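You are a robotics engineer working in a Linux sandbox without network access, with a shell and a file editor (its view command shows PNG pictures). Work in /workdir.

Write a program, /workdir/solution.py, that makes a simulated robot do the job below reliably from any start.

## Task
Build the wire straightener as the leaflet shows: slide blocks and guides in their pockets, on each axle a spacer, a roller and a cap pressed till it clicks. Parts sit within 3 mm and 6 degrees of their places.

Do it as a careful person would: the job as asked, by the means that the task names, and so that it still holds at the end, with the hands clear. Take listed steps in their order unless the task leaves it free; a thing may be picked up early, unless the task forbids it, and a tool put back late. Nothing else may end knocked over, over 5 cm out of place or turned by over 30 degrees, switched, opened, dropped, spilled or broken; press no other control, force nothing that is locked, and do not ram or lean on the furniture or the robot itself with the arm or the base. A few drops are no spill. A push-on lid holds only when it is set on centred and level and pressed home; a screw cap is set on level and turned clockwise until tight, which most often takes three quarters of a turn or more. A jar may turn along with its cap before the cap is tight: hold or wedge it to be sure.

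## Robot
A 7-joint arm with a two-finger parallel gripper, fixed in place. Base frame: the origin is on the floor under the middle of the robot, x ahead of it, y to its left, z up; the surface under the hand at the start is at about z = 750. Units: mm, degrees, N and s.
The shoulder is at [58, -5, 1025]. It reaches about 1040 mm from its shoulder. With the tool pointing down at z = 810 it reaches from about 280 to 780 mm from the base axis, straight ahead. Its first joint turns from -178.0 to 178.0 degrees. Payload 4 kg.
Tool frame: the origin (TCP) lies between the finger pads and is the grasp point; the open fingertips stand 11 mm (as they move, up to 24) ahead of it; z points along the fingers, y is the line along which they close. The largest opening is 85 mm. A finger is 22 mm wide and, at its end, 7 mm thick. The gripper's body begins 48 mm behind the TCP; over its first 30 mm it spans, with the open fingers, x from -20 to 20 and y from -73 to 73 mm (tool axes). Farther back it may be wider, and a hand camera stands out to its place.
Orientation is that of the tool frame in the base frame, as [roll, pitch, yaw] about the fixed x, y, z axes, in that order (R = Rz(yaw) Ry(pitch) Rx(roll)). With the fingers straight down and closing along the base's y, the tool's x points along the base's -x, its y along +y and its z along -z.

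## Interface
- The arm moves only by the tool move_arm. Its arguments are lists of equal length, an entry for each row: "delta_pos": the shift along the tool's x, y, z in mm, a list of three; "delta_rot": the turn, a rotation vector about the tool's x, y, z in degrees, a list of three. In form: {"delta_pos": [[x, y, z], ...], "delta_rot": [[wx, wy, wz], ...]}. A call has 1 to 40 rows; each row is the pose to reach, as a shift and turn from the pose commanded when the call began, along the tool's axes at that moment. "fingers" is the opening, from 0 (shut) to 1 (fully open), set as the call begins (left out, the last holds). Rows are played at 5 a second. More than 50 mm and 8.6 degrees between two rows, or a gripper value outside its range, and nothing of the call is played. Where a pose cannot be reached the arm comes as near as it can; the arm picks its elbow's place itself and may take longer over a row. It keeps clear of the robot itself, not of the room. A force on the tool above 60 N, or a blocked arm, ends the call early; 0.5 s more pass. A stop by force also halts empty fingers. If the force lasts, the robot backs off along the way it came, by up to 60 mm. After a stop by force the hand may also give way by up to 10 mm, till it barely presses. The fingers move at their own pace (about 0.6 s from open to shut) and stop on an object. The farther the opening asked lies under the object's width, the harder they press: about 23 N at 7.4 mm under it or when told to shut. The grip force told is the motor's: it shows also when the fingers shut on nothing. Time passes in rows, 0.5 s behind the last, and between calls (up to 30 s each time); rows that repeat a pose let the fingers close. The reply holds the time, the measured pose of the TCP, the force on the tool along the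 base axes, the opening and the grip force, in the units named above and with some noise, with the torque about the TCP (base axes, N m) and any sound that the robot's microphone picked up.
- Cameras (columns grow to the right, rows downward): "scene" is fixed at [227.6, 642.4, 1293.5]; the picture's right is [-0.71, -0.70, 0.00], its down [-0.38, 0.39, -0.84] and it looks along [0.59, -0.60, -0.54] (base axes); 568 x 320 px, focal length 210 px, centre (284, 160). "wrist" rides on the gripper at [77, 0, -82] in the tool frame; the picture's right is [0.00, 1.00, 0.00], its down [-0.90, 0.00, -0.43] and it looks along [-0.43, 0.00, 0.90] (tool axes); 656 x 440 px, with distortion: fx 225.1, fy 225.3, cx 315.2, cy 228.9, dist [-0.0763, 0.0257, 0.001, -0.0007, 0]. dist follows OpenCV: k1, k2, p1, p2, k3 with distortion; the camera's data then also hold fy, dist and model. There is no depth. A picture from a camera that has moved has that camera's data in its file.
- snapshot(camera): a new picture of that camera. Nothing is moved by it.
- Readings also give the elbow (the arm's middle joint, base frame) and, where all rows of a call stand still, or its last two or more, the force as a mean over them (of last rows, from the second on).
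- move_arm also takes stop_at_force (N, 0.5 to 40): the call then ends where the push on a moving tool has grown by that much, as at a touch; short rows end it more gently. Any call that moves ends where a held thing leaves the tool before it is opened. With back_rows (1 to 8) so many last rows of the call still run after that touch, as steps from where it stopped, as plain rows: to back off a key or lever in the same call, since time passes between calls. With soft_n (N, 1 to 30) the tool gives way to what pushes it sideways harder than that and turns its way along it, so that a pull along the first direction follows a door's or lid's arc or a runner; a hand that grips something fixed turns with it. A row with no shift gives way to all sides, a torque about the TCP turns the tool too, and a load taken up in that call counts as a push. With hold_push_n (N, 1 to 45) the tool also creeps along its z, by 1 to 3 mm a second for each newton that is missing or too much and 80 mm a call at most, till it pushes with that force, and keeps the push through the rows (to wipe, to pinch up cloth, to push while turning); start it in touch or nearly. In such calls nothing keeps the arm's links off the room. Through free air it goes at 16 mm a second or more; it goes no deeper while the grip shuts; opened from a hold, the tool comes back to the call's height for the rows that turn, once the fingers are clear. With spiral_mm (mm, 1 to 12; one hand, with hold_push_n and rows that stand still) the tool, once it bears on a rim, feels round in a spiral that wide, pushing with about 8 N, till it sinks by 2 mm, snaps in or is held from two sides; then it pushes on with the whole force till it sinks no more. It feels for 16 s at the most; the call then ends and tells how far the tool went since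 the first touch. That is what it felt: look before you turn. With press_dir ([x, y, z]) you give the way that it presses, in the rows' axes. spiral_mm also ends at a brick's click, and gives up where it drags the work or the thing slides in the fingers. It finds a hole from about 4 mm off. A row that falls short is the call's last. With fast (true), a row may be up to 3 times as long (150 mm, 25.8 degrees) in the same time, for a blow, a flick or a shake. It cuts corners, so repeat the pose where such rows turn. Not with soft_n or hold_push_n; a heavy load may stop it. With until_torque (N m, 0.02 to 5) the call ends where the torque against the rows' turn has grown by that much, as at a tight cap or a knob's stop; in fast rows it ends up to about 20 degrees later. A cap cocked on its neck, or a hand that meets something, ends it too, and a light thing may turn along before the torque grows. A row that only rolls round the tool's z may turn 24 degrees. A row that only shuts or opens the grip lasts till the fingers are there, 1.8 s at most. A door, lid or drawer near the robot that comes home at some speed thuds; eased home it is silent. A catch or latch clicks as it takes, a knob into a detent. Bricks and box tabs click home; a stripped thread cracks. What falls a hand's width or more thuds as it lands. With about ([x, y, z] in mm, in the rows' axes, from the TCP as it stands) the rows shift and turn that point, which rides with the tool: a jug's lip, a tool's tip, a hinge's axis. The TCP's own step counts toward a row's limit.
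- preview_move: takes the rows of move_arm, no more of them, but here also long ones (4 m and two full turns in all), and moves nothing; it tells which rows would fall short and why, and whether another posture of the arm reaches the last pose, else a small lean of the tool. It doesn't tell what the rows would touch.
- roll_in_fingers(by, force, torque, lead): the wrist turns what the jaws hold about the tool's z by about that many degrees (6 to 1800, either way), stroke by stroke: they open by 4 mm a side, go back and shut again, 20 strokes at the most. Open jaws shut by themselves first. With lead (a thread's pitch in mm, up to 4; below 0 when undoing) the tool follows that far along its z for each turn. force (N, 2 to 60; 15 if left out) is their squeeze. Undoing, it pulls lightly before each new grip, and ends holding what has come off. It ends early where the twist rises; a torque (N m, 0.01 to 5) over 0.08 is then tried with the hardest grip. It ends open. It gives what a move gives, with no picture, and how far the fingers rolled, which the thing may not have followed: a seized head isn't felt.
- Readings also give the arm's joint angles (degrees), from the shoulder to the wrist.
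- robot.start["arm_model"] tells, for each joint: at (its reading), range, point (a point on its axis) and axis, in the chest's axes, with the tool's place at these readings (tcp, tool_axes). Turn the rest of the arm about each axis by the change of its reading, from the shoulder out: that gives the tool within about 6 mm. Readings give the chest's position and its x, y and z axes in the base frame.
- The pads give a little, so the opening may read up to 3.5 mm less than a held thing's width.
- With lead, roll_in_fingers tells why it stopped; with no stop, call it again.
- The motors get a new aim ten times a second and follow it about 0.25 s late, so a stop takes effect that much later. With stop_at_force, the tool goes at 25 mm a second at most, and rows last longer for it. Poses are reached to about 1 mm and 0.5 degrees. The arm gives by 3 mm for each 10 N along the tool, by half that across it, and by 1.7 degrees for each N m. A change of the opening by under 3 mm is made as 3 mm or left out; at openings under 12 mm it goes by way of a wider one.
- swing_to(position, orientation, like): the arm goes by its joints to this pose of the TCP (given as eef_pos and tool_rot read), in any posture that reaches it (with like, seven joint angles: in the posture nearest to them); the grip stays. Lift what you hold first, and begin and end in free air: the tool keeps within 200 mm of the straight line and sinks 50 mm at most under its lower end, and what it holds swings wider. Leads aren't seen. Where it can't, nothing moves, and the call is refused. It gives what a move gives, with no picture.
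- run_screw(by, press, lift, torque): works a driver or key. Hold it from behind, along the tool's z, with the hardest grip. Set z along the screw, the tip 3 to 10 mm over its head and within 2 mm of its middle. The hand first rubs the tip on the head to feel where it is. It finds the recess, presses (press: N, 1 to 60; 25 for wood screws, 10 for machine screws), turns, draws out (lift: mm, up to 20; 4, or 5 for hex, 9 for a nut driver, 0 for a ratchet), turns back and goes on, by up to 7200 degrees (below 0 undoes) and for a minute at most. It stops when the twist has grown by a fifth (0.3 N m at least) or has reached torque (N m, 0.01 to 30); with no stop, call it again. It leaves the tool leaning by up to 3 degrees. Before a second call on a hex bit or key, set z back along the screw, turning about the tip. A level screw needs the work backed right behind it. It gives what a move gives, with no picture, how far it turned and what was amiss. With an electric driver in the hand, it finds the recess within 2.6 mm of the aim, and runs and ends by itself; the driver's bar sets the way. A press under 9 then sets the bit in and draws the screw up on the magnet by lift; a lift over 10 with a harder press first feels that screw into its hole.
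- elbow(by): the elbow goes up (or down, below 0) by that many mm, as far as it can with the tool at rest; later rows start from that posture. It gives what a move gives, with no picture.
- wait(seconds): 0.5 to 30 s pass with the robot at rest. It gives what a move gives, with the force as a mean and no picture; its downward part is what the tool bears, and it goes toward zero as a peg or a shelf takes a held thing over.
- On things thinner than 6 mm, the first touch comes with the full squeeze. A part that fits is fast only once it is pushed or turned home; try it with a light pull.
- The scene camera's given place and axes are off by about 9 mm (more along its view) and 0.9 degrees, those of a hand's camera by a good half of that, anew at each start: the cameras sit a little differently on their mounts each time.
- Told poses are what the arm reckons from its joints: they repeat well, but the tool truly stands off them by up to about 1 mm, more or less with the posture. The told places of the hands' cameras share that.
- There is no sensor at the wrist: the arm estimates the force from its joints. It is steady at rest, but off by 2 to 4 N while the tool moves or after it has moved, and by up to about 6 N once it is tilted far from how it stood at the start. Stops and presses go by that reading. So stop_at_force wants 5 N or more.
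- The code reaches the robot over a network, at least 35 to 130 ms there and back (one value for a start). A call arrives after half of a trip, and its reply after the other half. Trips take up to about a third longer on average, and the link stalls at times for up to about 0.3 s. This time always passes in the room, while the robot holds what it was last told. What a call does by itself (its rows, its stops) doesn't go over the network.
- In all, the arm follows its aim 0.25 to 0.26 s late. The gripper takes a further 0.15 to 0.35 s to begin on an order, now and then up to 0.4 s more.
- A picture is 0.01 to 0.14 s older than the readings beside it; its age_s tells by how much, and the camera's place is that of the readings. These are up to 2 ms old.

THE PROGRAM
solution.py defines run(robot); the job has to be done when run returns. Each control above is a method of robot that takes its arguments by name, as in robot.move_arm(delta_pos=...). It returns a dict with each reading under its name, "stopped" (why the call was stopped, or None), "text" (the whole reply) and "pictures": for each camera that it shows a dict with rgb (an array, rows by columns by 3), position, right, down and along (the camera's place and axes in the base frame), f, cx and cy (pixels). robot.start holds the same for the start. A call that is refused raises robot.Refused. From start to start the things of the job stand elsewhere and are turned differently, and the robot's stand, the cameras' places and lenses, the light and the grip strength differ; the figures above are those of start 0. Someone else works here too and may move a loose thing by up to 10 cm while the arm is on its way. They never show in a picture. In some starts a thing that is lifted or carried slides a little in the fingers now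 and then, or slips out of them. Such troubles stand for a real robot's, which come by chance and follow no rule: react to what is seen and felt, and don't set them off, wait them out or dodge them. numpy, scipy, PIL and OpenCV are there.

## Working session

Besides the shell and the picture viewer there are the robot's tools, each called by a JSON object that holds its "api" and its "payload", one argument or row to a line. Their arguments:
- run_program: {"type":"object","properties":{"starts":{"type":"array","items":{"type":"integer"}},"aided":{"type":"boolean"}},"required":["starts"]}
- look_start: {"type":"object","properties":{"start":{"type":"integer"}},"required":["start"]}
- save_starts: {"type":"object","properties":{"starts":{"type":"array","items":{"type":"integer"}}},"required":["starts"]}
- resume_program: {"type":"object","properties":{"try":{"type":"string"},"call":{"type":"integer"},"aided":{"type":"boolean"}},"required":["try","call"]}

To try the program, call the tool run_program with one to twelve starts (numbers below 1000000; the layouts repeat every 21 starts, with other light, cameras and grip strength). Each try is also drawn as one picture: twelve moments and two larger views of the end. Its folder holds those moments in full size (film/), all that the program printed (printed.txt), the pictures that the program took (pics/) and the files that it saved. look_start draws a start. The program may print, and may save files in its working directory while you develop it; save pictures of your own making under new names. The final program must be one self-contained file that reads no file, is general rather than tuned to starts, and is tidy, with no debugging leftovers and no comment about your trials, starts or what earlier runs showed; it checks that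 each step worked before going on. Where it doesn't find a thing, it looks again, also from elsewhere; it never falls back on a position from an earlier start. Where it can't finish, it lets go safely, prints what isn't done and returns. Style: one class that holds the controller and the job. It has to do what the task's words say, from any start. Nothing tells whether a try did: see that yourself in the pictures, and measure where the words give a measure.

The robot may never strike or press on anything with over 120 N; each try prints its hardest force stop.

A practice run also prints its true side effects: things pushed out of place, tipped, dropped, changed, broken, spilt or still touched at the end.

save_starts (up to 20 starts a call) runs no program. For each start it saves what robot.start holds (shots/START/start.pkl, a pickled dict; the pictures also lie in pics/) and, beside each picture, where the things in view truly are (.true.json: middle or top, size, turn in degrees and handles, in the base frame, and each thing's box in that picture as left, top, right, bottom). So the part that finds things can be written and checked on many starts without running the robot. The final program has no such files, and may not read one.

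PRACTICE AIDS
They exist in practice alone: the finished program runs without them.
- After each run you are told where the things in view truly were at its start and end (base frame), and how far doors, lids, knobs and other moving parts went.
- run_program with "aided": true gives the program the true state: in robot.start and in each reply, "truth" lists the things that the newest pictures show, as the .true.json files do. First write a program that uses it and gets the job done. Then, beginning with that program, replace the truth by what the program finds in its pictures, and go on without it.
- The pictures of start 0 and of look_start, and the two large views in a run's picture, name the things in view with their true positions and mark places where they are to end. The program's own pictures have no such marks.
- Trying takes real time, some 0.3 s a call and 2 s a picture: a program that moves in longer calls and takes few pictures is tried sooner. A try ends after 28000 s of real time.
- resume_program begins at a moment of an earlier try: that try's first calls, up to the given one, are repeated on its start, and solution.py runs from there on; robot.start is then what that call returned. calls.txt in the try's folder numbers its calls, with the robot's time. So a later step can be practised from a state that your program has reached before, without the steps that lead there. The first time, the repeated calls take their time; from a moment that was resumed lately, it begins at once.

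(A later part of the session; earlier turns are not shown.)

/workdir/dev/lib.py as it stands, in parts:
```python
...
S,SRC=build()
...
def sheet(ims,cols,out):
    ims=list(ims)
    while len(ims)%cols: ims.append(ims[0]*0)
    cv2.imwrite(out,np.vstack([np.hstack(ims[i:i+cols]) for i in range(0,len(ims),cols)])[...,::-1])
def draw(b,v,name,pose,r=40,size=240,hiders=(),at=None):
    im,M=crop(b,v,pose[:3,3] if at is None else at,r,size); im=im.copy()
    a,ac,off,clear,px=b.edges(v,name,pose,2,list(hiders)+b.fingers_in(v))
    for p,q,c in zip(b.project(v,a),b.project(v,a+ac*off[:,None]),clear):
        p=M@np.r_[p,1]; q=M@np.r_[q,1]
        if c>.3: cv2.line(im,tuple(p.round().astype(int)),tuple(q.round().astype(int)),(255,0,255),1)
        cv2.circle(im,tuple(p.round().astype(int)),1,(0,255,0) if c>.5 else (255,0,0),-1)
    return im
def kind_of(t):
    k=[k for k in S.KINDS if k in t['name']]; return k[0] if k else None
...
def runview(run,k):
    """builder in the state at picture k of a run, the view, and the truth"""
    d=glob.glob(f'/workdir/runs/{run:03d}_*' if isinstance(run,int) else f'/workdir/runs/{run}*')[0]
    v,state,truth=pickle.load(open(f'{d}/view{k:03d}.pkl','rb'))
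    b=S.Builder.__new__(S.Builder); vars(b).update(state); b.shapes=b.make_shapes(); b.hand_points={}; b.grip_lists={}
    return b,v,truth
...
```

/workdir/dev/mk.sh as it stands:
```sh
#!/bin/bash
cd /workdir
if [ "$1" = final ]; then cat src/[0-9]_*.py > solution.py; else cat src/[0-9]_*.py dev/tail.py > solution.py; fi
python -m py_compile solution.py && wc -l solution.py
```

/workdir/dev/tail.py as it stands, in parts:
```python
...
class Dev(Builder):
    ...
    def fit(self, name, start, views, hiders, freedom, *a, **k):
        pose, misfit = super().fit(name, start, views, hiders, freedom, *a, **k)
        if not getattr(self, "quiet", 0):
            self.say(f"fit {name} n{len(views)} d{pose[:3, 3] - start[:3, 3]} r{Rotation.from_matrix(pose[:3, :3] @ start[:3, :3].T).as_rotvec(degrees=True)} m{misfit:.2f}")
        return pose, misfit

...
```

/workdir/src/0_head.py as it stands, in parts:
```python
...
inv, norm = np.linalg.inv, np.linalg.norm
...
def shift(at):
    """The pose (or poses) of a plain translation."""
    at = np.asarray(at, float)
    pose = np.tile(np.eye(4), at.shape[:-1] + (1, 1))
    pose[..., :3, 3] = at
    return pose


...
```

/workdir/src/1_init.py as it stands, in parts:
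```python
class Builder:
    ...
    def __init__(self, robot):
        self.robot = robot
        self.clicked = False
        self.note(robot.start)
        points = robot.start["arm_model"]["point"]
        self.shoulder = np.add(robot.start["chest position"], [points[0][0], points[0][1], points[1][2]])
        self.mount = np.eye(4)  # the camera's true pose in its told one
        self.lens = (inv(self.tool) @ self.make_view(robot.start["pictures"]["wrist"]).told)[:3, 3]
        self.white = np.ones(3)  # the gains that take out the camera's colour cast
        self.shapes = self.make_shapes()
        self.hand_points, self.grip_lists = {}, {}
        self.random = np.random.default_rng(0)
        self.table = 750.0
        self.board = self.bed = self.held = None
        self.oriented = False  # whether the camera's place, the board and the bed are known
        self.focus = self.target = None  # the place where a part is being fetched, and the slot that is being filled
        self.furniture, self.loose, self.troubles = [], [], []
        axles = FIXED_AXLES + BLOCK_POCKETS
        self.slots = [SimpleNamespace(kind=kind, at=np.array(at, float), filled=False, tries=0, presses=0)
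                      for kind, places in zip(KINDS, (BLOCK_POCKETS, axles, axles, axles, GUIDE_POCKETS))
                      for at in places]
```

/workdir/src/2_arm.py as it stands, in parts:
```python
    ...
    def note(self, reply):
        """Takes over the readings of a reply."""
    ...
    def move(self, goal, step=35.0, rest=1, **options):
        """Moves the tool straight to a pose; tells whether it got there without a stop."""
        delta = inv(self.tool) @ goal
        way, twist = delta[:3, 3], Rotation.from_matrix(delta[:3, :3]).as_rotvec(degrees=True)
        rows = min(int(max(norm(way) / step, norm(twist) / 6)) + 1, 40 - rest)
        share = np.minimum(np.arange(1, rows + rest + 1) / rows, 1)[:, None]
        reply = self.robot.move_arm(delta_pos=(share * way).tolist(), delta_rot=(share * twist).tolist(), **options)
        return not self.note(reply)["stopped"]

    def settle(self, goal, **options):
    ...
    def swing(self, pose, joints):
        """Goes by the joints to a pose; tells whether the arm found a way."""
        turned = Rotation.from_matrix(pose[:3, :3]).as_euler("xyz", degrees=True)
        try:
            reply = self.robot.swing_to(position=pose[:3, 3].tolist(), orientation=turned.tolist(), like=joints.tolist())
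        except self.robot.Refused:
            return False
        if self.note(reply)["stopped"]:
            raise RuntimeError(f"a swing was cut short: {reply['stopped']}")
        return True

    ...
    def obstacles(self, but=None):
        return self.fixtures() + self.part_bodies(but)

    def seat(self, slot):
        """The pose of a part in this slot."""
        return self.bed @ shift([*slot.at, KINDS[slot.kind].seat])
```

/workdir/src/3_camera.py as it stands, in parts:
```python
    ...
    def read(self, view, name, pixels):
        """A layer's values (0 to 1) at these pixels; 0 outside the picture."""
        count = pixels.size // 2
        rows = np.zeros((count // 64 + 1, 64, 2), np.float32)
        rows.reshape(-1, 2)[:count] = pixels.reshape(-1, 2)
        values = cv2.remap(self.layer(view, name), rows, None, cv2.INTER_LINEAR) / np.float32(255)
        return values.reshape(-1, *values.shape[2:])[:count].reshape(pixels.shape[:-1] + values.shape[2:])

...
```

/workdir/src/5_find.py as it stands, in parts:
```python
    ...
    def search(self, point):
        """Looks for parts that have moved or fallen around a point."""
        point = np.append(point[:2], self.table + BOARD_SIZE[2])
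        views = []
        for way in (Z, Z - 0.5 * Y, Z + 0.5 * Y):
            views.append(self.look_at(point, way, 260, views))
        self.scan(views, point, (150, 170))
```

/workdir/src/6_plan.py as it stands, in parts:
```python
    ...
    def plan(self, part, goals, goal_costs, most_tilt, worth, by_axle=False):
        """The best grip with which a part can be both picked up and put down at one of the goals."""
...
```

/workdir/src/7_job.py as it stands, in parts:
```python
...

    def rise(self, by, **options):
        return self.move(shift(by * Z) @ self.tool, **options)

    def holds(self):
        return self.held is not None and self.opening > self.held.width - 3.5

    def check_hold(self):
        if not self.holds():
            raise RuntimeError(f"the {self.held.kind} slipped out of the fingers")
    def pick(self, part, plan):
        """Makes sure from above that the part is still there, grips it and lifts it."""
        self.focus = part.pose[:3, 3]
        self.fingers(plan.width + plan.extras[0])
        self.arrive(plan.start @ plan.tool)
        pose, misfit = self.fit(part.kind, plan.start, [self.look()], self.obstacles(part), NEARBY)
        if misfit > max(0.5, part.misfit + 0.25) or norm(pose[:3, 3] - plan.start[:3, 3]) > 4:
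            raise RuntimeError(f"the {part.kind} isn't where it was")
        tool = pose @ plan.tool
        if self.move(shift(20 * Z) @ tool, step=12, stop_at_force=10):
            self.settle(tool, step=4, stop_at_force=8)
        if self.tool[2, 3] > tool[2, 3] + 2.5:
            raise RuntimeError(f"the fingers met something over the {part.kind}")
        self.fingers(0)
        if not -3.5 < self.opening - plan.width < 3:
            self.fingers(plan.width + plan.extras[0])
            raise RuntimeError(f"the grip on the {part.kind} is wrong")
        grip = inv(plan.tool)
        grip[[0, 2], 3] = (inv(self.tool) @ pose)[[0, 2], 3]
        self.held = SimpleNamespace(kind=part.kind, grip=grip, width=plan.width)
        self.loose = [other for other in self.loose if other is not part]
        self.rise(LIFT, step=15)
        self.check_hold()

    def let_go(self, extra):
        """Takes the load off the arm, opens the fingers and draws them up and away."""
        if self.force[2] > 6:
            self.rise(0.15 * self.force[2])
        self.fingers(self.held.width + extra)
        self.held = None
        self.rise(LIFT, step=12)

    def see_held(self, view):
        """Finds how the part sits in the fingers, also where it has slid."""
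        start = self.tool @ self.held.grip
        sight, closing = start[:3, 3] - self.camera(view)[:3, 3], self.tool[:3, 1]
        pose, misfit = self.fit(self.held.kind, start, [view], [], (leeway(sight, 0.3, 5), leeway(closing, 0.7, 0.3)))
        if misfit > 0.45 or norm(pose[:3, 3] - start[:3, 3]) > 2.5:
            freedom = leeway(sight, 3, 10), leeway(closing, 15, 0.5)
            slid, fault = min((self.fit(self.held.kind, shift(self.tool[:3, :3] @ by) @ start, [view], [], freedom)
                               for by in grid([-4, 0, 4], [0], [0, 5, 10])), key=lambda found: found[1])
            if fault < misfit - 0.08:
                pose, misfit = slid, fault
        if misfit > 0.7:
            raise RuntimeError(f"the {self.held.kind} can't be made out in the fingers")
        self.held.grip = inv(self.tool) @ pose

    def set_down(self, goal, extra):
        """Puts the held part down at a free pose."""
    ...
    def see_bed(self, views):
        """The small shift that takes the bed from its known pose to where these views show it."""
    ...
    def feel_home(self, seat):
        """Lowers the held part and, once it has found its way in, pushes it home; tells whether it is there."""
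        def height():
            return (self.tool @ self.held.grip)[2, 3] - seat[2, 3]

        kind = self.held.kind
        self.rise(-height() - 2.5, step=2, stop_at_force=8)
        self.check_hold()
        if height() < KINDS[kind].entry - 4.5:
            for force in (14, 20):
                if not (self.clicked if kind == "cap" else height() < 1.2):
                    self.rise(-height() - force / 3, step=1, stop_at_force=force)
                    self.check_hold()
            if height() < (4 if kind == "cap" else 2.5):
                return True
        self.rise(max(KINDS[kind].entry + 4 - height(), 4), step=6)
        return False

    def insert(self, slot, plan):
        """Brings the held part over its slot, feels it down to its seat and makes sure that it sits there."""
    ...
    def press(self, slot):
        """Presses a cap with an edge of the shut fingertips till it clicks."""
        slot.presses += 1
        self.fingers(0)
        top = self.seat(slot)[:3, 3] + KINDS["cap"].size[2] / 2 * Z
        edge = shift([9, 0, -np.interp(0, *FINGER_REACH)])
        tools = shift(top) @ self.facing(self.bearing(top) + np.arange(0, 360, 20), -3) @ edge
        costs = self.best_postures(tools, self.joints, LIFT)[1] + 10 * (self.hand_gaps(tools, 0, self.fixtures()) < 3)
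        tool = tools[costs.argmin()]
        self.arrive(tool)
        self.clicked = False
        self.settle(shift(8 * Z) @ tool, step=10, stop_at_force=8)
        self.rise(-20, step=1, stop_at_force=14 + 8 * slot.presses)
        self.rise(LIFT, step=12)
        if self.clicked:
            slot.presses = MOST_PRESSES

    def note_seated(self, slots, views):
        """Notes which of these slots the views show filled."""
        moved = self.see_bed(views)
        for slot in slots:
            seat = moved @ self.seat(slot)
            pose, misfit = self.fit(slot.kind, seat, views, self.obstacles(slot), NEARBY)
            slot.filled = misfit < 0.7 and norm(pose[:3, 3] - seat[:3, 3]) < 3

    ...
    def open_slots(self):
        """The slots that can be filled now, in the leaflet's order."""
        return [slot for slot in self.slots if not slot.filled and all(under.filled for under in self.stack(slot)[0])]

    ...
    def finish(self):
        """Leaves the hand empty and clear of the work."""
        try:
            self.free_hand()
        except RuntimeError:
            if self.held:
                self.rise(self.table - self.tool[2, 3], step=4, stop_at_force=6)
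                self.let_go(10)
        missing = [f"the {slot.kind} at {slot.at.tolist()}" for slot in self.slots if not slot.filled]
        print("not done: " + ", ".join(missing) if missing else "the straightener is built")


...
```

```bash
cd /workdir && cp -r src /workdir/dev/src_v1 && cd runs/010_start4 && grep -v "move_arm\|{kind=.*score\|> aim\|< aim\|> plan_f\|> insert\|> pick" log.txt | sed 's/plan_fitting {start.*width/plan width/' | cut -c1-150 | head -150
```

```text
   0.0 r0 #0 p0 > survey 
  40.5 r37 #32 p16  fit board n15 d[ 5.6 -2.7 -0.8] r[-0.  0.  0.] m0.07
  40.5 r37 #32 p16  fit bed n15 d[ 0.9 -0.1 -0.1] r[-0.   0.6  0. ] m0.20
  40.5 r41 #32 p16 > step [{kind=block at=[-14.  33.] filled=False tries=0 presses=0}]
  40.5 r42 #32 p16  < plan width=26.00 extras=[14, 14] cost=2.63 tilt=-5}
  53.5 r49 #35 p17   fit block n1 d[-0.3  0.4 -0.2] r[0.  0.  0.3] m0.17
  70.2 r66 #44 p18    fit block n1 d[-0.3 -1.4  0.2] r[-0. -0.  0.] m0.28
  70.2 r66 #44 p18    fit bed n1 d[-0.5 -0.3 -0.2] r[ 0.1 -0.4 -0. ] m0.17
  77.6 r75 #49 p19   > note_seated 
  77.6 r75 #49 p19    fit bed n1 d[-0.   0.1 -0.2] r[ 0.  -0.2 -0. ] m0.17
  77.6 r75 #49 p19    fit block n1 d[-1.  -0.3  0.1] r[-0.  -0.   0.1] m0.26
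  77.6 r75 #49 p19 > step [{kind=block at=[-14. -33.] filled=False tries=0 presses=0}]
  77.6 r75 #49 p19  < plan width=26.00 extras=[14, 14] cost=2.52 tilt=-5}
  85.4 r80 #54 p20   fit block n1 d[ 0.6 -0.6 -0.2] r[-0.   0.   0.4] m0.22
  99.6 r95 #62 p21    fit block n1 d[ 3.  -0.7 -1.8] r[ 0. -0. -0.] m0.43
  99.6 r95 #62 p21    fit block n1 d[ 7.9 -1.1  0.9] r[-0.  -0.7  0.1] m0.29
  99.6 r95 #62 p21    fit block n1 d[ 7.1 -1.   5. ] r[0.  1.9 0. ] m0.34
  99.6 r95 #62 p21    fit block n1 d[ 6.  -0.7  7.4] r[0.  5.8 0. ] m0.47
  99.6 r95 #62 p21    fit block n1 d[ 4.1 -1.1  1.2] r[-0.  -0.6  0.1] m0.30
  99.6 r95 #62 p21    fit block n1 d[ 3.7 -1.2  5.7] r[-0.   1.1  0.1] m0.31
  99.6 r95 #62 p21    fit block n1 d[ 2.4 -0.9  8.6] r[ 0.   0.6 -0. ] m0.41
  99.6 r95 #62 p21    fit block n1 d[ 0.4 -1.2  1.4] r[ 0.  -0.4  0.1] m0.31
  99.6 r95 #62 p21    fit block n1 d[-0.4 -1.   5.6] r[-0.  -1.4  0. ] m0.30
  99.6 r95 #62 p21    fit block n1 d[-1.  -1.1  9.9] r[-0.   0.6 -0. ] m0.32
  99.6 r95 #62 p21    fit bed n1 d[-0.2  0.3 -0.2] r[ 0.1 -0.4 -0. ] m0.18
 111.1 r111 #70 p22   > note_seated 
 111.1 r111 #70 p22    fit bed n1 d[-0. -0.  0.] r[ 0.1 -0.3  0. ] m0.17
 111.1 r111 #70 p22    fit block n1 d[-0.7  0.2  0.1] r[-0.  -0.  -0.3] m0.19
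 111.1 r111 #70 p22 > step [{kind=spacer at=[14. 66.] filled=False tries=0 presses=0}]
 111.1 r111 #70 p22  < plan width=18.00 extras=[14, 14] cost=2.52 tilt=-5}
 116.5 r116 #73 p23   fit spacer n1 d[ 0.  -0.2  0. ] r[-0. -0.  0.] m0.05
 129.9 r131 #81 p24    fit spacer n1 d[ 0.6 -1.7 -0. ] r[-0.  0. -0.] m0.06
 129.9 r131 #81 p24    fit bed n1 d[-0.6 -0.3 -0.3] r[-0.1 -0.2  0. ] m0.16
 142.4 r157 #88 p25   > note_seated 
 142.4 r157 #88 p25    fit bed n1 d[-0.6 -0.2 -0.5] r[-0.1 -0.1  0. ] m0.15
 142.4 r157 #88 p25    fit spacer n1 d[-0.1  0.1 -0. ] r[-0.  0.  0.] m0.33
 142.4 r157 #88 p25 > step [{kind=spacer at=[14.  0.] filled=False tries=0 presses=0}]
 142.4 r157 #88 p25  < plan width=18.00 extras=[14, 14] cost=2.54 tilt=-5}
 149.0 r162 #92 p26   fit spacer n1 d[ 0.  0. -0.] r[-0.  0.  0.] m0.04
 161.8 r174 #100 p27    fit spacer n1 d[-0.  -1.9 -0. ] r[ 0.  0. -0.] m0.08
 161.8 r174 #100 p27    fit bed n1 d[-0.8  0.  -0.3] r[ 0.  -0.3 -0. ] m0.14
 171.4 r186 #105 p28   > note_seated 
 171.4 r186 #105 p28    fit bed n1 d[-0.7  0.2 -0.3] r[-0.  -0.3  0. ] m0.11
 171.4 r186 #105 p28    fit spacer n1 d[-1.4 -0.3 -0. ] r[ 0.  0. -0.] m0.37
 171.4 r186 #105 p28 > step [{kind=spacer at=[ 14. -66.] filled=False tries=0 presses=0}]
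 171.4 r186 #105 p28  < plan width=18.00 extras=[14, 14] cost=2.55 tilt=-10}
 177.8 r190 #109 p29   fit spacer n1 d[ 0.2 -0.2 -0. ] r[ 0.  0. -0.] m0.06
 189.4 r201 #116 p30    fit spacer n1 d[-0.  -1.6  0. ] r[-0.  0.  0.] m0.11
 189.4 r201 #116 p30    fit bed n1 d[-0.3  0.1 -0.2] r[ 0.  -0.3 -0. ] m0.12
 199.1 r213 #121 p31   > note_seated 
 199.1 r213 #121 p31    fit bed n1 d[-0.3  0.4 -0. ] r[-0.  -0.2  0. ] m0.11
 199.1 r213 #121 p31    fit spacer n1 d[-1.6  0.1  0. ] r[ 0.  0. -0.] m0.29
 199.1 r213 #121 p31 > step [{kind=spacer at=[-14.  33.] filled=False tries=0 presses=0}]
 199.1 r213 #121 p31  < plan width=18.00 extras=[14, 14] cost=3.25 tilt=-5}
 203.1 r217 #124 p32   fit spacer n1 d[ 0.1 -0.  -0. ] r[-0.  0. -0.] m0.17
 217.2 r231 #133 p33    fit spacer n1 d[-0.3 -2.   0.5] r[ 0. -0. -0.] m0.07
 217.2 r231 #133 p33    fit bed n1 d[ 0.  -0.3 -0.1] r[ 0.1 -0.1 -0.1] m0.16
 235.2 r262 #143 p34   > note_seated 
 235.2 r262 #143 p34    fit bed n1 d[ 0.2 -0.3  0.1] r[ 0.1 -0.2 -0.1] m0.17
 235.2 r262 #143 p34    fit spacer n1 d[-4. -0.  0.] r[ 0.  0. -0.] m0.30
 235.2 r262 #143 p34   ! insert: the spacer isn't seen in its place
 235.2 r262 #143 p34  ! step: the spacer isn't seen in its place
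 235.2 r262 #143 p34 > recover 
 237.2 r264 #144 p34  > inspect 
 256.6 r277 #151 p37   > note_seated 
 256.6 r277 #151 p37    fit bed n3 d[-0.1 -0.5 -0.3] r[ 0.1 -0.1 -0. ] m0.27
 256.6 r277 #151 p37    fit spacer n3 d[-0.5  1.7  0.2] r[ 0.  0. -0.] m0.48
 256.6 r277 #151 p37    fit spacer n3 d[0. 0. 0.] r[0. 0. 0.] m1.00
 256.6 r277 #151 p37 > step [{kind=spacer at=[-14. -33.] filled=False tries=0 presses=0}]
 256.6 r278 #151 p37  < plan width=18.00 extras=[14, 14] cost=3.17 tilt=-5}
 260.8 r281 #154 p38   fit spacer n1 d[ 0.1  0.5 -0. ] r[-0.  0.  0.] m0.06
 272.2 r296 #162 p39    fit spacer n1 d[-0.5 -1.6  0.5] r[-0.  0. -0.] m0.02
 272.2 r296 #162 p39    fit bed n1 d[0.3 0.3 0. ] r[ 0.  -0.2  0. ] m0.15
 282.8 r312 #168 p40   > note_seated 
 282.8 r312 #168 p40    fit bed n1 d[ 0.3 -0.1 -0.1] r[ 0.  -0.2 -0. ] m0.16
 282.8 r312 #168 p40    fit spacer n1 d[-3.3 -0.1  0. ] r[ 0.  0. -0.] m0.35
 282.8 r312 #168 p40   ! insert: the spacer isn't seen in its place
 282.8 r312 #168 p40  ! step: the spacer isn't seen in its place
 282.8 r312 #168 p40 > recover 
 284.5 r313 #169 p40  > inspect 
 304.0 r328 #176 p43   > note_seated 
 304.0 r328 #176 p43    fit bed n3 d[-0.1 -0.4 -0.3] r[-0.  -0.1 -0.1] m0.25
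 304.0 r328 #176 p43    fit spacer n3 d[0.4 0.8 0.2] r[ 0.  -0.   0.1] m0.38
 304.0 r328 #176 p43 > step [{kind=roller at=[14. 66.] filled=False tries=0 presses=0}]
 304.0 r329 #176 p43  < plan width=32.00 extras=[14, 14] cost=2.14 tilt=-10}
 308.9 r333 #179 p44   fit roller n1 d[-0.1 -0.3 -0.1] r[-0. -0. -0.] m0.21
 322.1 r350 #187 p45    fit roller n1 d[ 1.6 -1.3 -0.6] r[ 0. -0. -0.] m0.35
 322.1 r350 #187 p45    fit bed n1 d[-0.1 -0.3 -0.2] r[-0.1 -0.1  0. ] m0.17
 330.9 r361 #192 p46   > note_seated 
 330.9 r361 #192 p46    fit bed n1 d[-0.1 -0.1 -0.2] r[-0.1 -0.1  0. ] m0.13
 330.9 r361 #192 p46    fit roller n1 d[ 0.  -0.2  0.1] r[-0.   0.   0.1] m0.49
 330.9 r361 #192 p46 > step [{kind=roller at=[14.  0.] filled=False tries=0 presses=0}]
 330.9 r361 #192 p46  < plan width=32.00 extras=[14, 14] cost=2.01 tilt=-10}
 335.1 r364 #195 p47   fit roller n1 d[-0.1 -0.  -0.1] r[0.  0.  0.1] m0.15
 347.9 r378 #203 p48    fit roller n1 d[-0.  -1.6  0.1] r[ 0.  -0.1  0. ] m0.34
 347.9 r378 #203 p48    fit bed n1 d[-0.4  0.2 -0.3] r[-0.2 -0.1  0.1] m0.14
 360.2 r400 #210 p49   > note_seated 
 360.2 r400 #210 p49    fit bed n1 d[-0.2  0.2 -0.2] r[-0.1 -0.2  0. ] m0.14
 360.2 r400 #210 p49    fit roller n1 d[-0.4 -0.2  0.1] r[-0.  0. -0.] m0.45
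 360.2 r400 #210 p49 > step [{kind=roller at=[ 14. -66.] filled=False tries=0 presses=0}]
 360.2 r400 #210 p49  < plan width=32.00 extras=[14, 14] cost=2.04 tilt=-10}
 364.1 r404 #213 p50   fit roller n1 d[ 0.3  0.2 -0.1] r[ 0.  0. -0.] m0.21
 375.2 r416 #220 p51    fit roller n1 d[ 0.7 -1.3 -0.1] r[ 0. -0. -0.] m0.41
 375.2 r416 #220 p51    fit bed n1 d[-0.1  0.3 -0.1] r[ 0.  -0.3  0. ] m0.16
 383.8 r428 #225 p52   > note_seated 
 383.8 r428 #225 p52    fit bed n1 d[-0.2  0.2 -0.3] r[-0.  -0.2  0.1] m0.14
 383.8 r428 #225 p52    fit roller n1 d[-0.2 -0.2  0.1] r[-0.   0.  -0.1] m0.53
 383.8 r428 #225 p52 > step [{kind=roller at=[-14.  33.] filled=False tries=0 presses=0}]
 383.8 r428 #225 p52  < plan width=32.00 extras=[14, 14] cost=2.31 tilt=-5}
 387.8 r432 #228 p53   fit roller n1 d[ 0.2 -0.  -0.1] r[ 0. -0. -0.] m0.24
 401.4 r445 #235 p54    fit roller n1 d[ 0.8 -1.2  0.7] r[ 0.1 -0.  -0. ] m0.41
 401.4 r445 #235 p54    fit bed n1 d[ 0.2 -0.  -0.3] r[ 0.1 -0.  -0.1] m0.17
 417.4 r472 #244 p55   > note_seated 
 417.4 r472 #244 p55    fit bed n1 d[ 0.4 -0.  -0.2] r[ 0.1 -0.   0. ] m0.19
 417.4 r472 #244 p55    fit roller n1 d[-0.2 -0.2  0. ] r[-0.   0.   0.1] m0.44
 417.4 r472 #244 p55 > step [{kind=roller at=[-14. -33.] filled=False tries=0 presses=0}]
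 417.4 r473 #244 p55  < plan width=32.00 extras=[14, 14] cost=2.48 tilt=-5}
 425.1 r477 #248 p56   fit roller n1 d[ 0.1 -0.1 -0.1] r[ 0.  -0.   0.1] m0.26
 438.8 r488 #255 p57    fit roller n1 d[ 0.9 -0.6  0.3] r[-0.1 -0.   0. ] m0.45
 438.8 r488 #255 p57    fit bed n1 d[ 0.5  0.2 -0.2] r[-0.   0.  -0.2] m0.21
 447.4 r500 #260 p58   > note_seated 
 447.4 r500 #260 p58    fit bed n1 d[ 0.4 -0.2 -0.3] r[ 0.1 -0.  -0.1] m0.21
 447.4 r500 #260 p58    fit roller n1 d[-0.2 -0.4  0. ] r[-0.  0. -0.] m0.39
 447.4 r500 #260 p58 > step [{kind=cap at=[14. 66.] filled=False tries=0 presses=0}]
 447.4 r501 #260 p58  < plan width=16.00 extras=[14, 14] cost=2.91 tilt=-5}
 456.1 r505 #263 p59   fit cap n1 d[ 0.   0.2 -0. ] r[0. 0. 0.] m0.04
 471.2 r521 #271 p60    fit cap n1 d[-0.9 -1.9  0.9] r[ 0.  0. -0.] m0.14
 471.2 r521 #271 p60    fit bed n1 d[-0.2  0.  -0.3] r[-0.  -0.2  0. ] m0.13
 482.9 r542 #279 p61   > note_seated 
 482.9 r542 #279 p61    fit bed n1 d[ 0.1  0.1 -0.3] r[-0.1 -0.1  0. ] m0.09
 482.9 r542 #279 p61    fit cap n1 d[ 0.3 -0.2  0. ] r[ 0. -0. -0.] m0.33
 482.9 r542 #279 p61 > step [{kind=cap at=[14.  0.] filled=False tries=0 presses=0}]
 482.9 r543 #279 p61  < plan width=16.00 extras=[14, 14] cost=2.76 tilt=-5}
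 488.6 r546 #282 p62   fit cap n1 d[-0.1  0.1 -0. ] r[ 0. -0.  0.] m0.04
 501.2 r560 #289 p63    fit cap n1 d[-0.6 -1.2  0.5] r[ 0.  0. -0.] m0.24
 501.2 r560 #289 p63    fit bed n1 d[-0.2  0.6 -0.2] r[-0.1 -0.2  0. ] m0.14
 511.9 r579 #296 p64   > note_seated 
 511.9 r579 #296 p64    fit bed n1 d[ 0.   0.2 -0.4] r[-0.1 -0.2  0. ] m0.09
 511.9 r579 #296 p64    fit cap n1 d[ 2.3  0.9 -0. ] r[-0. -0.  0.] m0.58
 511.9 r579 #296 p64 > step [{kind=cap at=[ 14. -66.] filled=False tries=0 presses=0}]
 511.9 r580 #296 p64  < plan width=16.00 extras=[14, 14] cost=2.61 tilt=-5}
 516.8 r583 #300 p65   fit cap n1 d[ 0.2  0.  -0. ] r[ 0.  0. -0.] m0.01
 528.5 r598 #307 p66    fit cap n1 d[ 0.5 -1.5 -0. ] r[ 0. -0. -0.] m0.12
 528.5 r598 #307 p66    fit bed n1 d[ 0.1  0.2 -0.1] r[ 0.  -0.4  0. ] m0.11
 540.1 r618 #315 p67   > note_seated 
 540.1 r618 #315 p67    fit bed n1 d[ 0.2  0.3 -0.1] r[ 0.1 -0.2  0. ] m0.10
 540.1 r618 #315 p67    fit cap n1 d[ 0.  -0.3  0.1] r[ 0. -0. -0.] m0.23
 540.1 r618 #315 p67 > step [{kind=cap at=[-14.  33.] filled=False tries=0 presses=0}]
 540.1 r618 #315 p67  < plan width=16.00 extras=[14, 14] cost=2.69 tilt=-5}
 546.1 r622 #319 p68   fit cap n1 d[ 0.4 -0.2 -0. ] r[-0.  0. -0.] m0.10
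```

View /workdir/runs/010_start4/film.png

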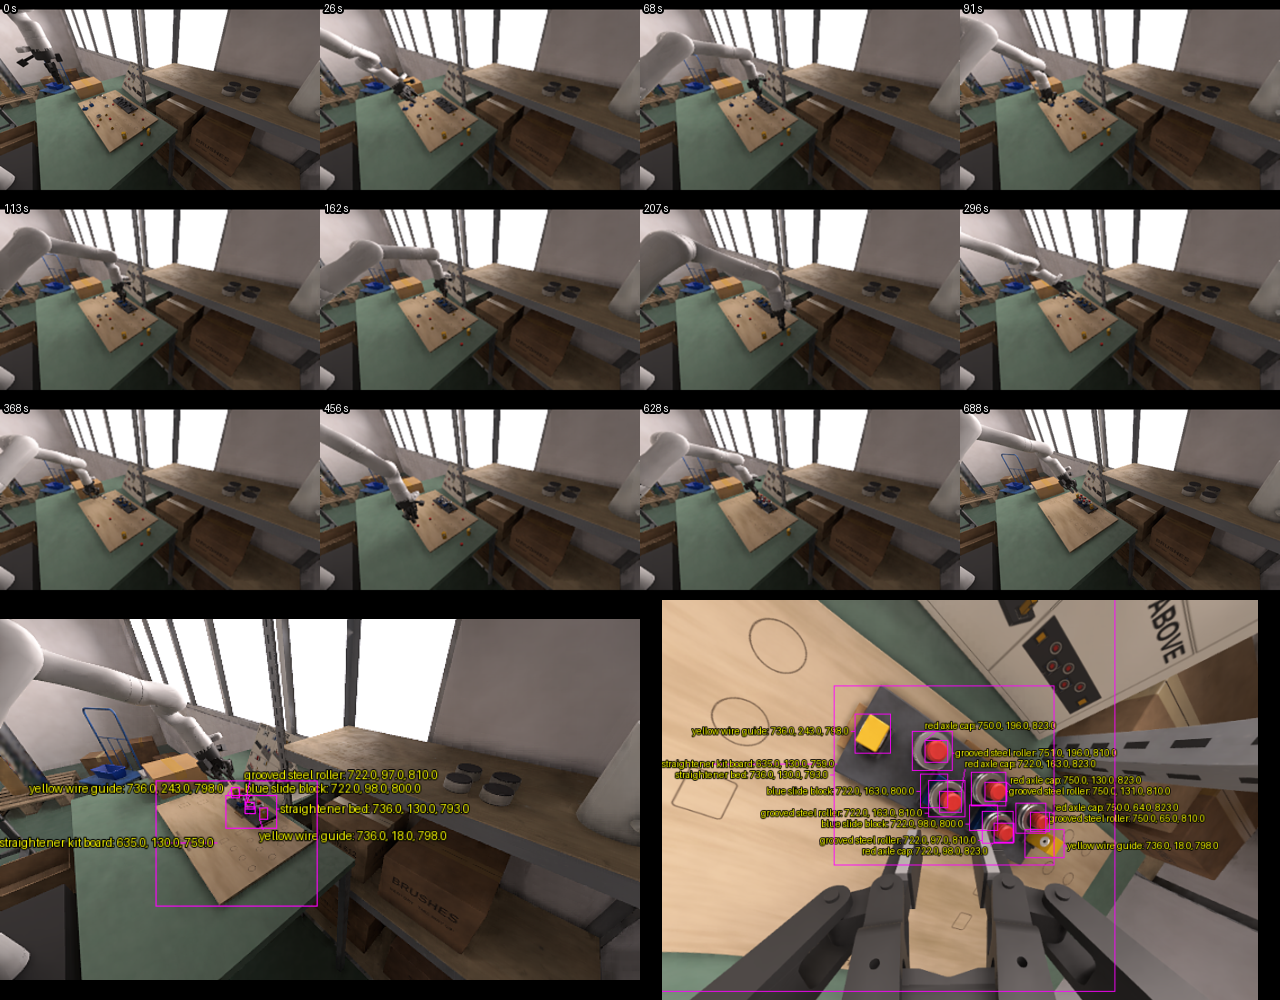

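```bash
cd /workdir/runs/010_start4 && awk '/^ *501.2.*< aim/,/^ *511.9/' log.txt | cut -c1-200;  awk '/^ *217.2.*< aim/,/^ *235.2/' log.txt | cut -c1-200; grep -c snap log.txt; grep -v "move_arm\|{kind=.*score\|> aim\|< aim\|> plan_f\|> insert\|> pick" log.txt | sed 's/plan_fitting {start.*width/plan width/' | cut -c1-150 | tail -32
cd /workdir; export OMP_NUM_THREADS=1; cat > /tmp/dbg.py <<'E'
import sys; sys.path.insert(0,'/workdir/dev')
from lib import *
ims=[]
for k,i in ((34,5),(40,6),(28,3),(64,13),(46,7),(19,0)):
    b,v,T=runview(10,k); s=b.slots[i]; ims.append(draw(b,v,s.kind,b.seat(s),hiders=b.obstacles(s),r=30))
for k in (18,21,24,45,57,60):
    b,v,T=runview(10,k); p=v.tool@b.held.grip; ims.append(draw(b,v,b.held.kind,p,r=30))
    t=min((t for t in T if kind_of(t)==b.held.kind),key=lambda t:np.linalg.norm(t['centre']-p[:3,3]))
    print(k,p[:3,3],t['centre'],t['tilt'],[t['centre'] for t in T if 'bed' in t['name']],b.bed[:3,3])
sheet(ims,6,'/tmp/a.png')
E
python /tmp/dbg.py
```

```text
 501.2 r560 #289 p63   < aim <[749.8 130.1 821.2] z[  1   0 100] yaw-80>
        #290 move_arm [ 0.2 -2.2  4. ] {'stop_at_force': 8} -> [748.6 130.7 854. ] F[-0.1  0.2 -0.4] w15.6  
        #291 move_arm [-1.1  0.  15.1] {'stop_at_force': 8} -> [749.  131.  843.4] F[-0.9 -1.   4.7] w15.6  
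        #292 move_arm [-0.6  0.   6.7] {'stop_at_force': 14} -> [748.6 130.5 842.5] F[-5.5 -2.5 12.5] w15.6  snap
        #293 move_arm [ 0.2 -0.  -1.9] {} -> [748.7 130.4 842.4] F[-6.1 -1.9 10.5] w15.6  
        #294 move_arm [0. 0. 0.] {'fingers': 0.35294117647058826} -> [748.7 130.4 842.3] F[-0.3  0.3 -0.2] w29.9  
        #295 move_arm [  3.8  -0.2 -44.8] {} -> [749.  131.8 879.2] F[-0.9  1.4 -1. ] w29.9  
 511.9 r579 #296 p64   > note_seated 
 217.2 r231 #133 p33   < aim <[721.8 161.9 798.1] z[  1   0 100] yaw-70>
        #134 move_arm [ 0.3 -1.8  3.8] {'stop_at_force': 8} -> [719.8 163.4 854. ] F[-0.2  0.3  1.1] w17.6  
        #135 move_arm [ 0.7  0.4 -0.4] {'stop_at_force': 8} -> [720.7 164.1 854.9] F[-1.1  0.8  0.4] w17.6  
        #136 move_arm [-0.5  0.8  0.4] {'stop_at_force': 8} -> [720.6 163.2 854. ] F[-0.7  1.4  0.2] w17.6  
        #137 move_arm [-2.9  0.1 36.9] {'stop_at_force': 8} -> [721.  163.1 820.9] F[-3.5 -0.5  6.4] w17.6  
        #138 move_arm [-0.5  0.   6.1] {'stop_at_force': 14} -> [721.2 163.2 820.7] F[-6.6 -1.1 12.9] w17.6  
        #139 move_arm [-0.6  0.   7.9] {'stop_at_force': 20} -> [721.6 163.7 818.8] F[-9.2 -0.8 21.3] w17.6  
        #140 move_arm [ 0.3 -0.  -3.2] {} -> [721.7 163.7 818.8] F[-7.4 -0.1 17.4] w17.6  
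        #141 move_arm [0. 0. 0.] {'fingers': 0.3764705882352941} -> [721.5 163.6 817.8] F[-0.7  1.1  0. ] w31.7  
        #142 move_arm [  3.8  -0.2 -44.8] {} -> [721.1 162.8 850.9] F[-0.7  1.4  0.1] w31.7  
 235.2 r262 #143 p34   > note_seated 
5
 589.8 r674 #345 p72    fit bed n1 d[ 0.5  0.2 -0.2] r[ 0.  -0.2  0. ] m0.15
 600.6 r696 #352 p73   > note_seated 
 600.6 r696 #352 p73    fit bed n1 d[ 0.8  0.3 -0.1] r[ 0.  -0.1 -0. ] m0.15
 600.6 r696 #352 p73    fit cap n1 d[-0.8  0.2  0.1] r[-0. -0.  0.] m0.13
 600.6 r696 #352 p73 > step [{kind=guide at=[  0. 112.] filled=False tries=0 presses=0}]
 600.6 r697 #352 p73  < plan width=16.00 extras=[14, 14] cost=2.08 tilt=-15}
 605.5 r700 #355 p74   fit guide n1 d[0.1 0.  0. ] r[0.  0.  0.6] m0.15
 619.3 r715 #363 p75    fit guide n1 d[-0.3 -1.5  0.1] r[ 0.  -0.3  0. ] m0.21
 619.3 r715 #363 p75    fit bed n1 d[0.8 0.1 0. ] r[-0.  -0.2 -0.1] m0.21
 624.9 r724 #368 p76    fit guide n1 d[-0.6 -0.   0.2] r[ 0. -0. -0.] m0.19
 624.9 r724 #368 p76    fit bed n1 d[ 0.4  0.2 -0.1] r[ 0.  -0.3 -0.1] m0.21
 637.8 r745 #376 p77   > note_seated 
 637.8 r745 #376 p77    fit bed n1 d[ 0.8  0.3 -0.1] r[ 0.1 -0.2 -0.2] m0.19
 637.8 r745 #376 p77    fit guide n1 d[-0.3  0.3  0. ] r[ 0. -0.  0.] m0.20
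 637.8 r745 #376 p77 > step [{kind=guide at=[   0. -112.] filled=False tries=0 presses=0}]
 637.8 r745 #376 p77  < plan width=16.00 extras=[14, 14] cost=2.10 tilt=-20}
 646.1 r753 #380 p78   fit guide n1 d[ 0.1 -0.5  0. ] r[ 0.  -0.  -1.4] m0.10
 659.5 r765 #387 p79    fit guide n1 d[ 1.2 -1.5 -0.3] r[ 0.  -0.1 -0. ] m0.15
 659.5 r765 #387 p79    fit bed n1 d[ 0.7 -0.8 -0.1] r[ 0.1 -0.   0.1] m0.17
 669.0 r777 #394 p80   > note_seated 
 669.0 r777 #394 p80    fit bed n1 d[ 0.5 -0.1  0. ] r[ 0.  -0.1  0. ] m0.23
 669.0 r777 #394 p80    fit guide n1 d[-0.4  0.1  0. ] r[-0. -0. -0.] m0.17
 669.0 r777 #394 p80 > inspect 
 687.0 r790 #401 p83  > note_seated 
 687.0 r790 #401 p83   fit bed n3 d[ 0.2 -0.2 -0.3] r[-0.1 -0.2 -0.2] m0.29
 687.0 r790 #401 p83   fit cap n3 d[0.7 0.4 0.4] r[ 0.  0. -0.] m0.37
 687.0 r790 #401 p83   fit cap n3 d[0.7 0.3 0.4] r[ 0.   0.  -0.1] m0.40
 687.0 r790 #401 p83   fit cap n3 d[0.9 0.4 0.3] r[-0.   0.   0.1] m0.41
 687.0 r790 #401 p83   fit cap n3 d[-0.1  0.5  0.3] r[ 0. -0. -0.] m0.52
 687.0 r790 #401 p83   fit cap n3 d[-0.   0.5  0.3] r[-0.   0.  -0.1] m0.43
 687.0 r790 #401 p83   fit guide n3 d[0.3 0.9 0.3] r[-0.  -0.   0.2] m0.12
 687.0 r790 #401 p83   fit guide n3 d[0.7 0.2 0.2] r[ 0.  -0.   0.2] m0.07
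18 [721.75 162.35 799.08] [722.0, 162.0, 815.0] 1 [[735.0, 130.0, 793.0]] [735.54 129.27 761.01]
21 [721.18  95.88 799.28] [724.0, 95.0, 815.0] 1 [[735.0, 130.0, 793.0]] [735.54 129.27 761.01]
24 [749.54 195.5  836.45] [750.0, 195.0, 837.0] 1 [] [735.54 129.27 761.01]
45 [749.91 195.43 836.68] [752.0, 196.0, 837.0] 1 [] [735.54 129.27 761.01]
57 [721.15  96.62 836.22] [721.0, 97.0, 837.0] 0 [[735.0, 130.0, 793.0]] [735.54 129.27 761.01]
60 [750.32 195.54 837.45] [749.0, 195.0, 839.0] 1 [[735.0, 130.0, 793.0]] [735.54 129.27 761.01]
```

View /tmp/a.png

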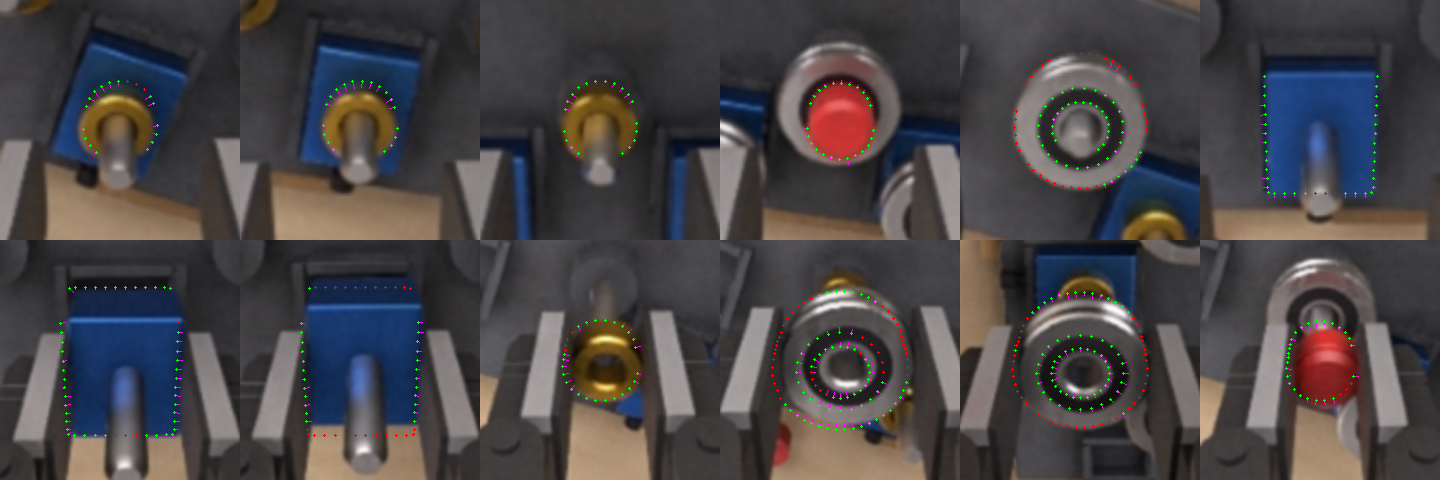

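```bash
cd /workdir; export OMP_NUM_THREADS=1; grep -h "stopped in" runs/009_start4/log.txt | head -1 | cut -c100-; cat > /tmp/dbg.py <<'E'
import sys; sys.path.insert(0,'/workdir/dev')
from lib import *
import re
R={}
for l in open('/workdir/runs/010_start4/log.txt'):
    if '> note_seated' not in l: continue
    k=int(re.search(r' p(\d+) ',l)[1]); b,v,T=runview(10,k)
    moved=b.see_bed([v]); ops=b.open_slots()
    tgt=b.target
    for s in b.slots:
        if s is tgt or not (s in [] or any(s is o for o in ops)): continue
        seat=moved@b.seat(s); pose,m=b.fit(s.kind,seat,[v],b.obstacles(s),S.NEARBY)
        R.setdefault(s.kind,[]).append(round(float(m),2))
for k,r in R.items(): print(k,sorted(r)[:12],len(r))
E
python /tmp/dbg.py
```

```text
] w26.0 stopped in row 3: the force on the tool changed by as much as was asked; the commanded pose now lies on the row's line, as far along as the tool got 
block [1.0] 1
spacer [1.0, 1.0, 1.0, 1.0, 1.0, 1.0, 1.0, 1.0, 1.0, 1.0, 1.0, 1.0] 18
guide [0.89, 0.91, 0.91, 1.0, 1.0, 1.0, 1.0, 1.0, 1.0, 1.0, 1.0, 1.0] 39
roller [0.76, 0.78, 0.8, 0.82, 0.82, 0.83, 0.84, 0.85, 0.85, 0.85, 0.87, 0.87] 27
cap [1.0, 1.0, 1.0, 1.0, 1.0, 1.0, 1.0, 1.0, 1.0, 1.0, 1.0, 1.0] 20
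```

```bash
cd /workdir && cat > dev/ed.py <<'E'
def sub(p,old,new):
    p='/workdir/'+p
    s=open(p).read(); assert s.count(old)==1,(p,old,s.count(old)); open(p,'w').write(s.replace(old,new))
def between(p,a,b,new):
    s=open('/workdir/'+p).read(); i=s.index(a); j=s.index(b,i) if b else len(s)
    open('/workdir/'+p,'w').write(s[:i]+new+s[j:])
E
python - <<'E'
import sys; sys.path.insert(0,'/workdir/dev')
from ed import *
sub('src/2_arm.py','''        return not self.note(reply)["stopped"]
''','''        stopped = self.note(reply)["stopped"]
        self.lag = 0.0 if stopped else self.lag + self.tool[2, 3] - goal[2, 3]
        return not stopped
''')
sub('src/2_arm.py','''        if self.note(reply)["stopped"]:
            raise RuntimeError(f"a swing''','''        self.lag = 0.0
        if self.note(reply)["stopped"]:
            raise RuntimeError(f"a swing''')
sub('src/1_init.py','''        self.clicked = False
''','''        self.clicked = False
        self.lag = 0.0  # how far the tool is kept above the pose that the arm aims for
        self.off_centre = 0.0  # where the fingers meet, along the tool's y
''')
sub('src/7_job.py','''        tool = pose @ plan.tool
        if self.move''','''        tool = pose @ plan.tool @ shift(-self.off_centre * Y)
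        if self.move''')
sub('src/7_job.py','''        grip = inv(plan.tool)
''','''        grip = inv(tool) @ pose
''')
sub('src/7_job.py','''        if self.force[2] > 6:
            self.rise(0.15 * self.force[2])
''','''        if self.lag > 5:
            self.rise(-3)
''')
sub('src/7_job.py','''    def rise(self, by, **options):
        return self.move(shift(by * Z) @ self.tool, **options)
''','''    def rise(self, by, **options):
        """Moves straight up, and stops pushing on what is below."""
        return self.move(shift((by + self.lag) * Z) @ self.tool, **options)

    def push(self, by, force, step=1.0):
        """Goes on straight down by this much, or till the push has grown by the force."""
        self.move(shift(-by * Z) @ self.tool, step=step, stop_at_force=force)
''')
sub('src/7_job.py','''        self.held.grip = inv(self.tool) @ pose
''','''        self.held.grip = inv(self.tool) @ pose
        self.off_centre = (self.off_centre + np.clip(self.held.grip[1, 3], -2.5, 2.5)) / 2
''')
sub('src/7_job.py','''        self.rise(-height() - 2.5, step=2, stop_at_force=8)
''','''        self.push(height() + 3, 8, step=2.5)
''')
sub('src/7_job.py','''height() < 1.2):
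                    self.rise(-height() - force / 3, step=1, stop_at_force=force)
''','''height() < 2):
                    self.push(height() + force / 3, force)
''')
sub('src/7_job.py','(4 if kind == "cap" else 2.5)','(4.5 if kind == "cap" else 3)')
sub('src/7_job.py','''        self.rise(-20, step=1, stop_at_force=14 + 8 * slot.presses)
''','''        self.push(22 + 8 * slot.presses, 14 + 8 * slot.presses)
''')
sub('src/7_job.py','''misfit < 0.7 and norm(pose[:3, 3] - seat[:3, 3]) < 3''','''misfit < (0.66 if slot.kind == "roller" else 0.78) and norm(pose[:3, 3] - seat[:3, 3]) < 5.5''')
sub('src/7_job.py','''self.rise(self.table - self.tool[2, 3], step=4, stop_at_force=6)''','''self.push(self.tool[2, 3] - self.table, 6, step=4)''')
E
dev/mk.sh
```

```text
1464 solution.py
```

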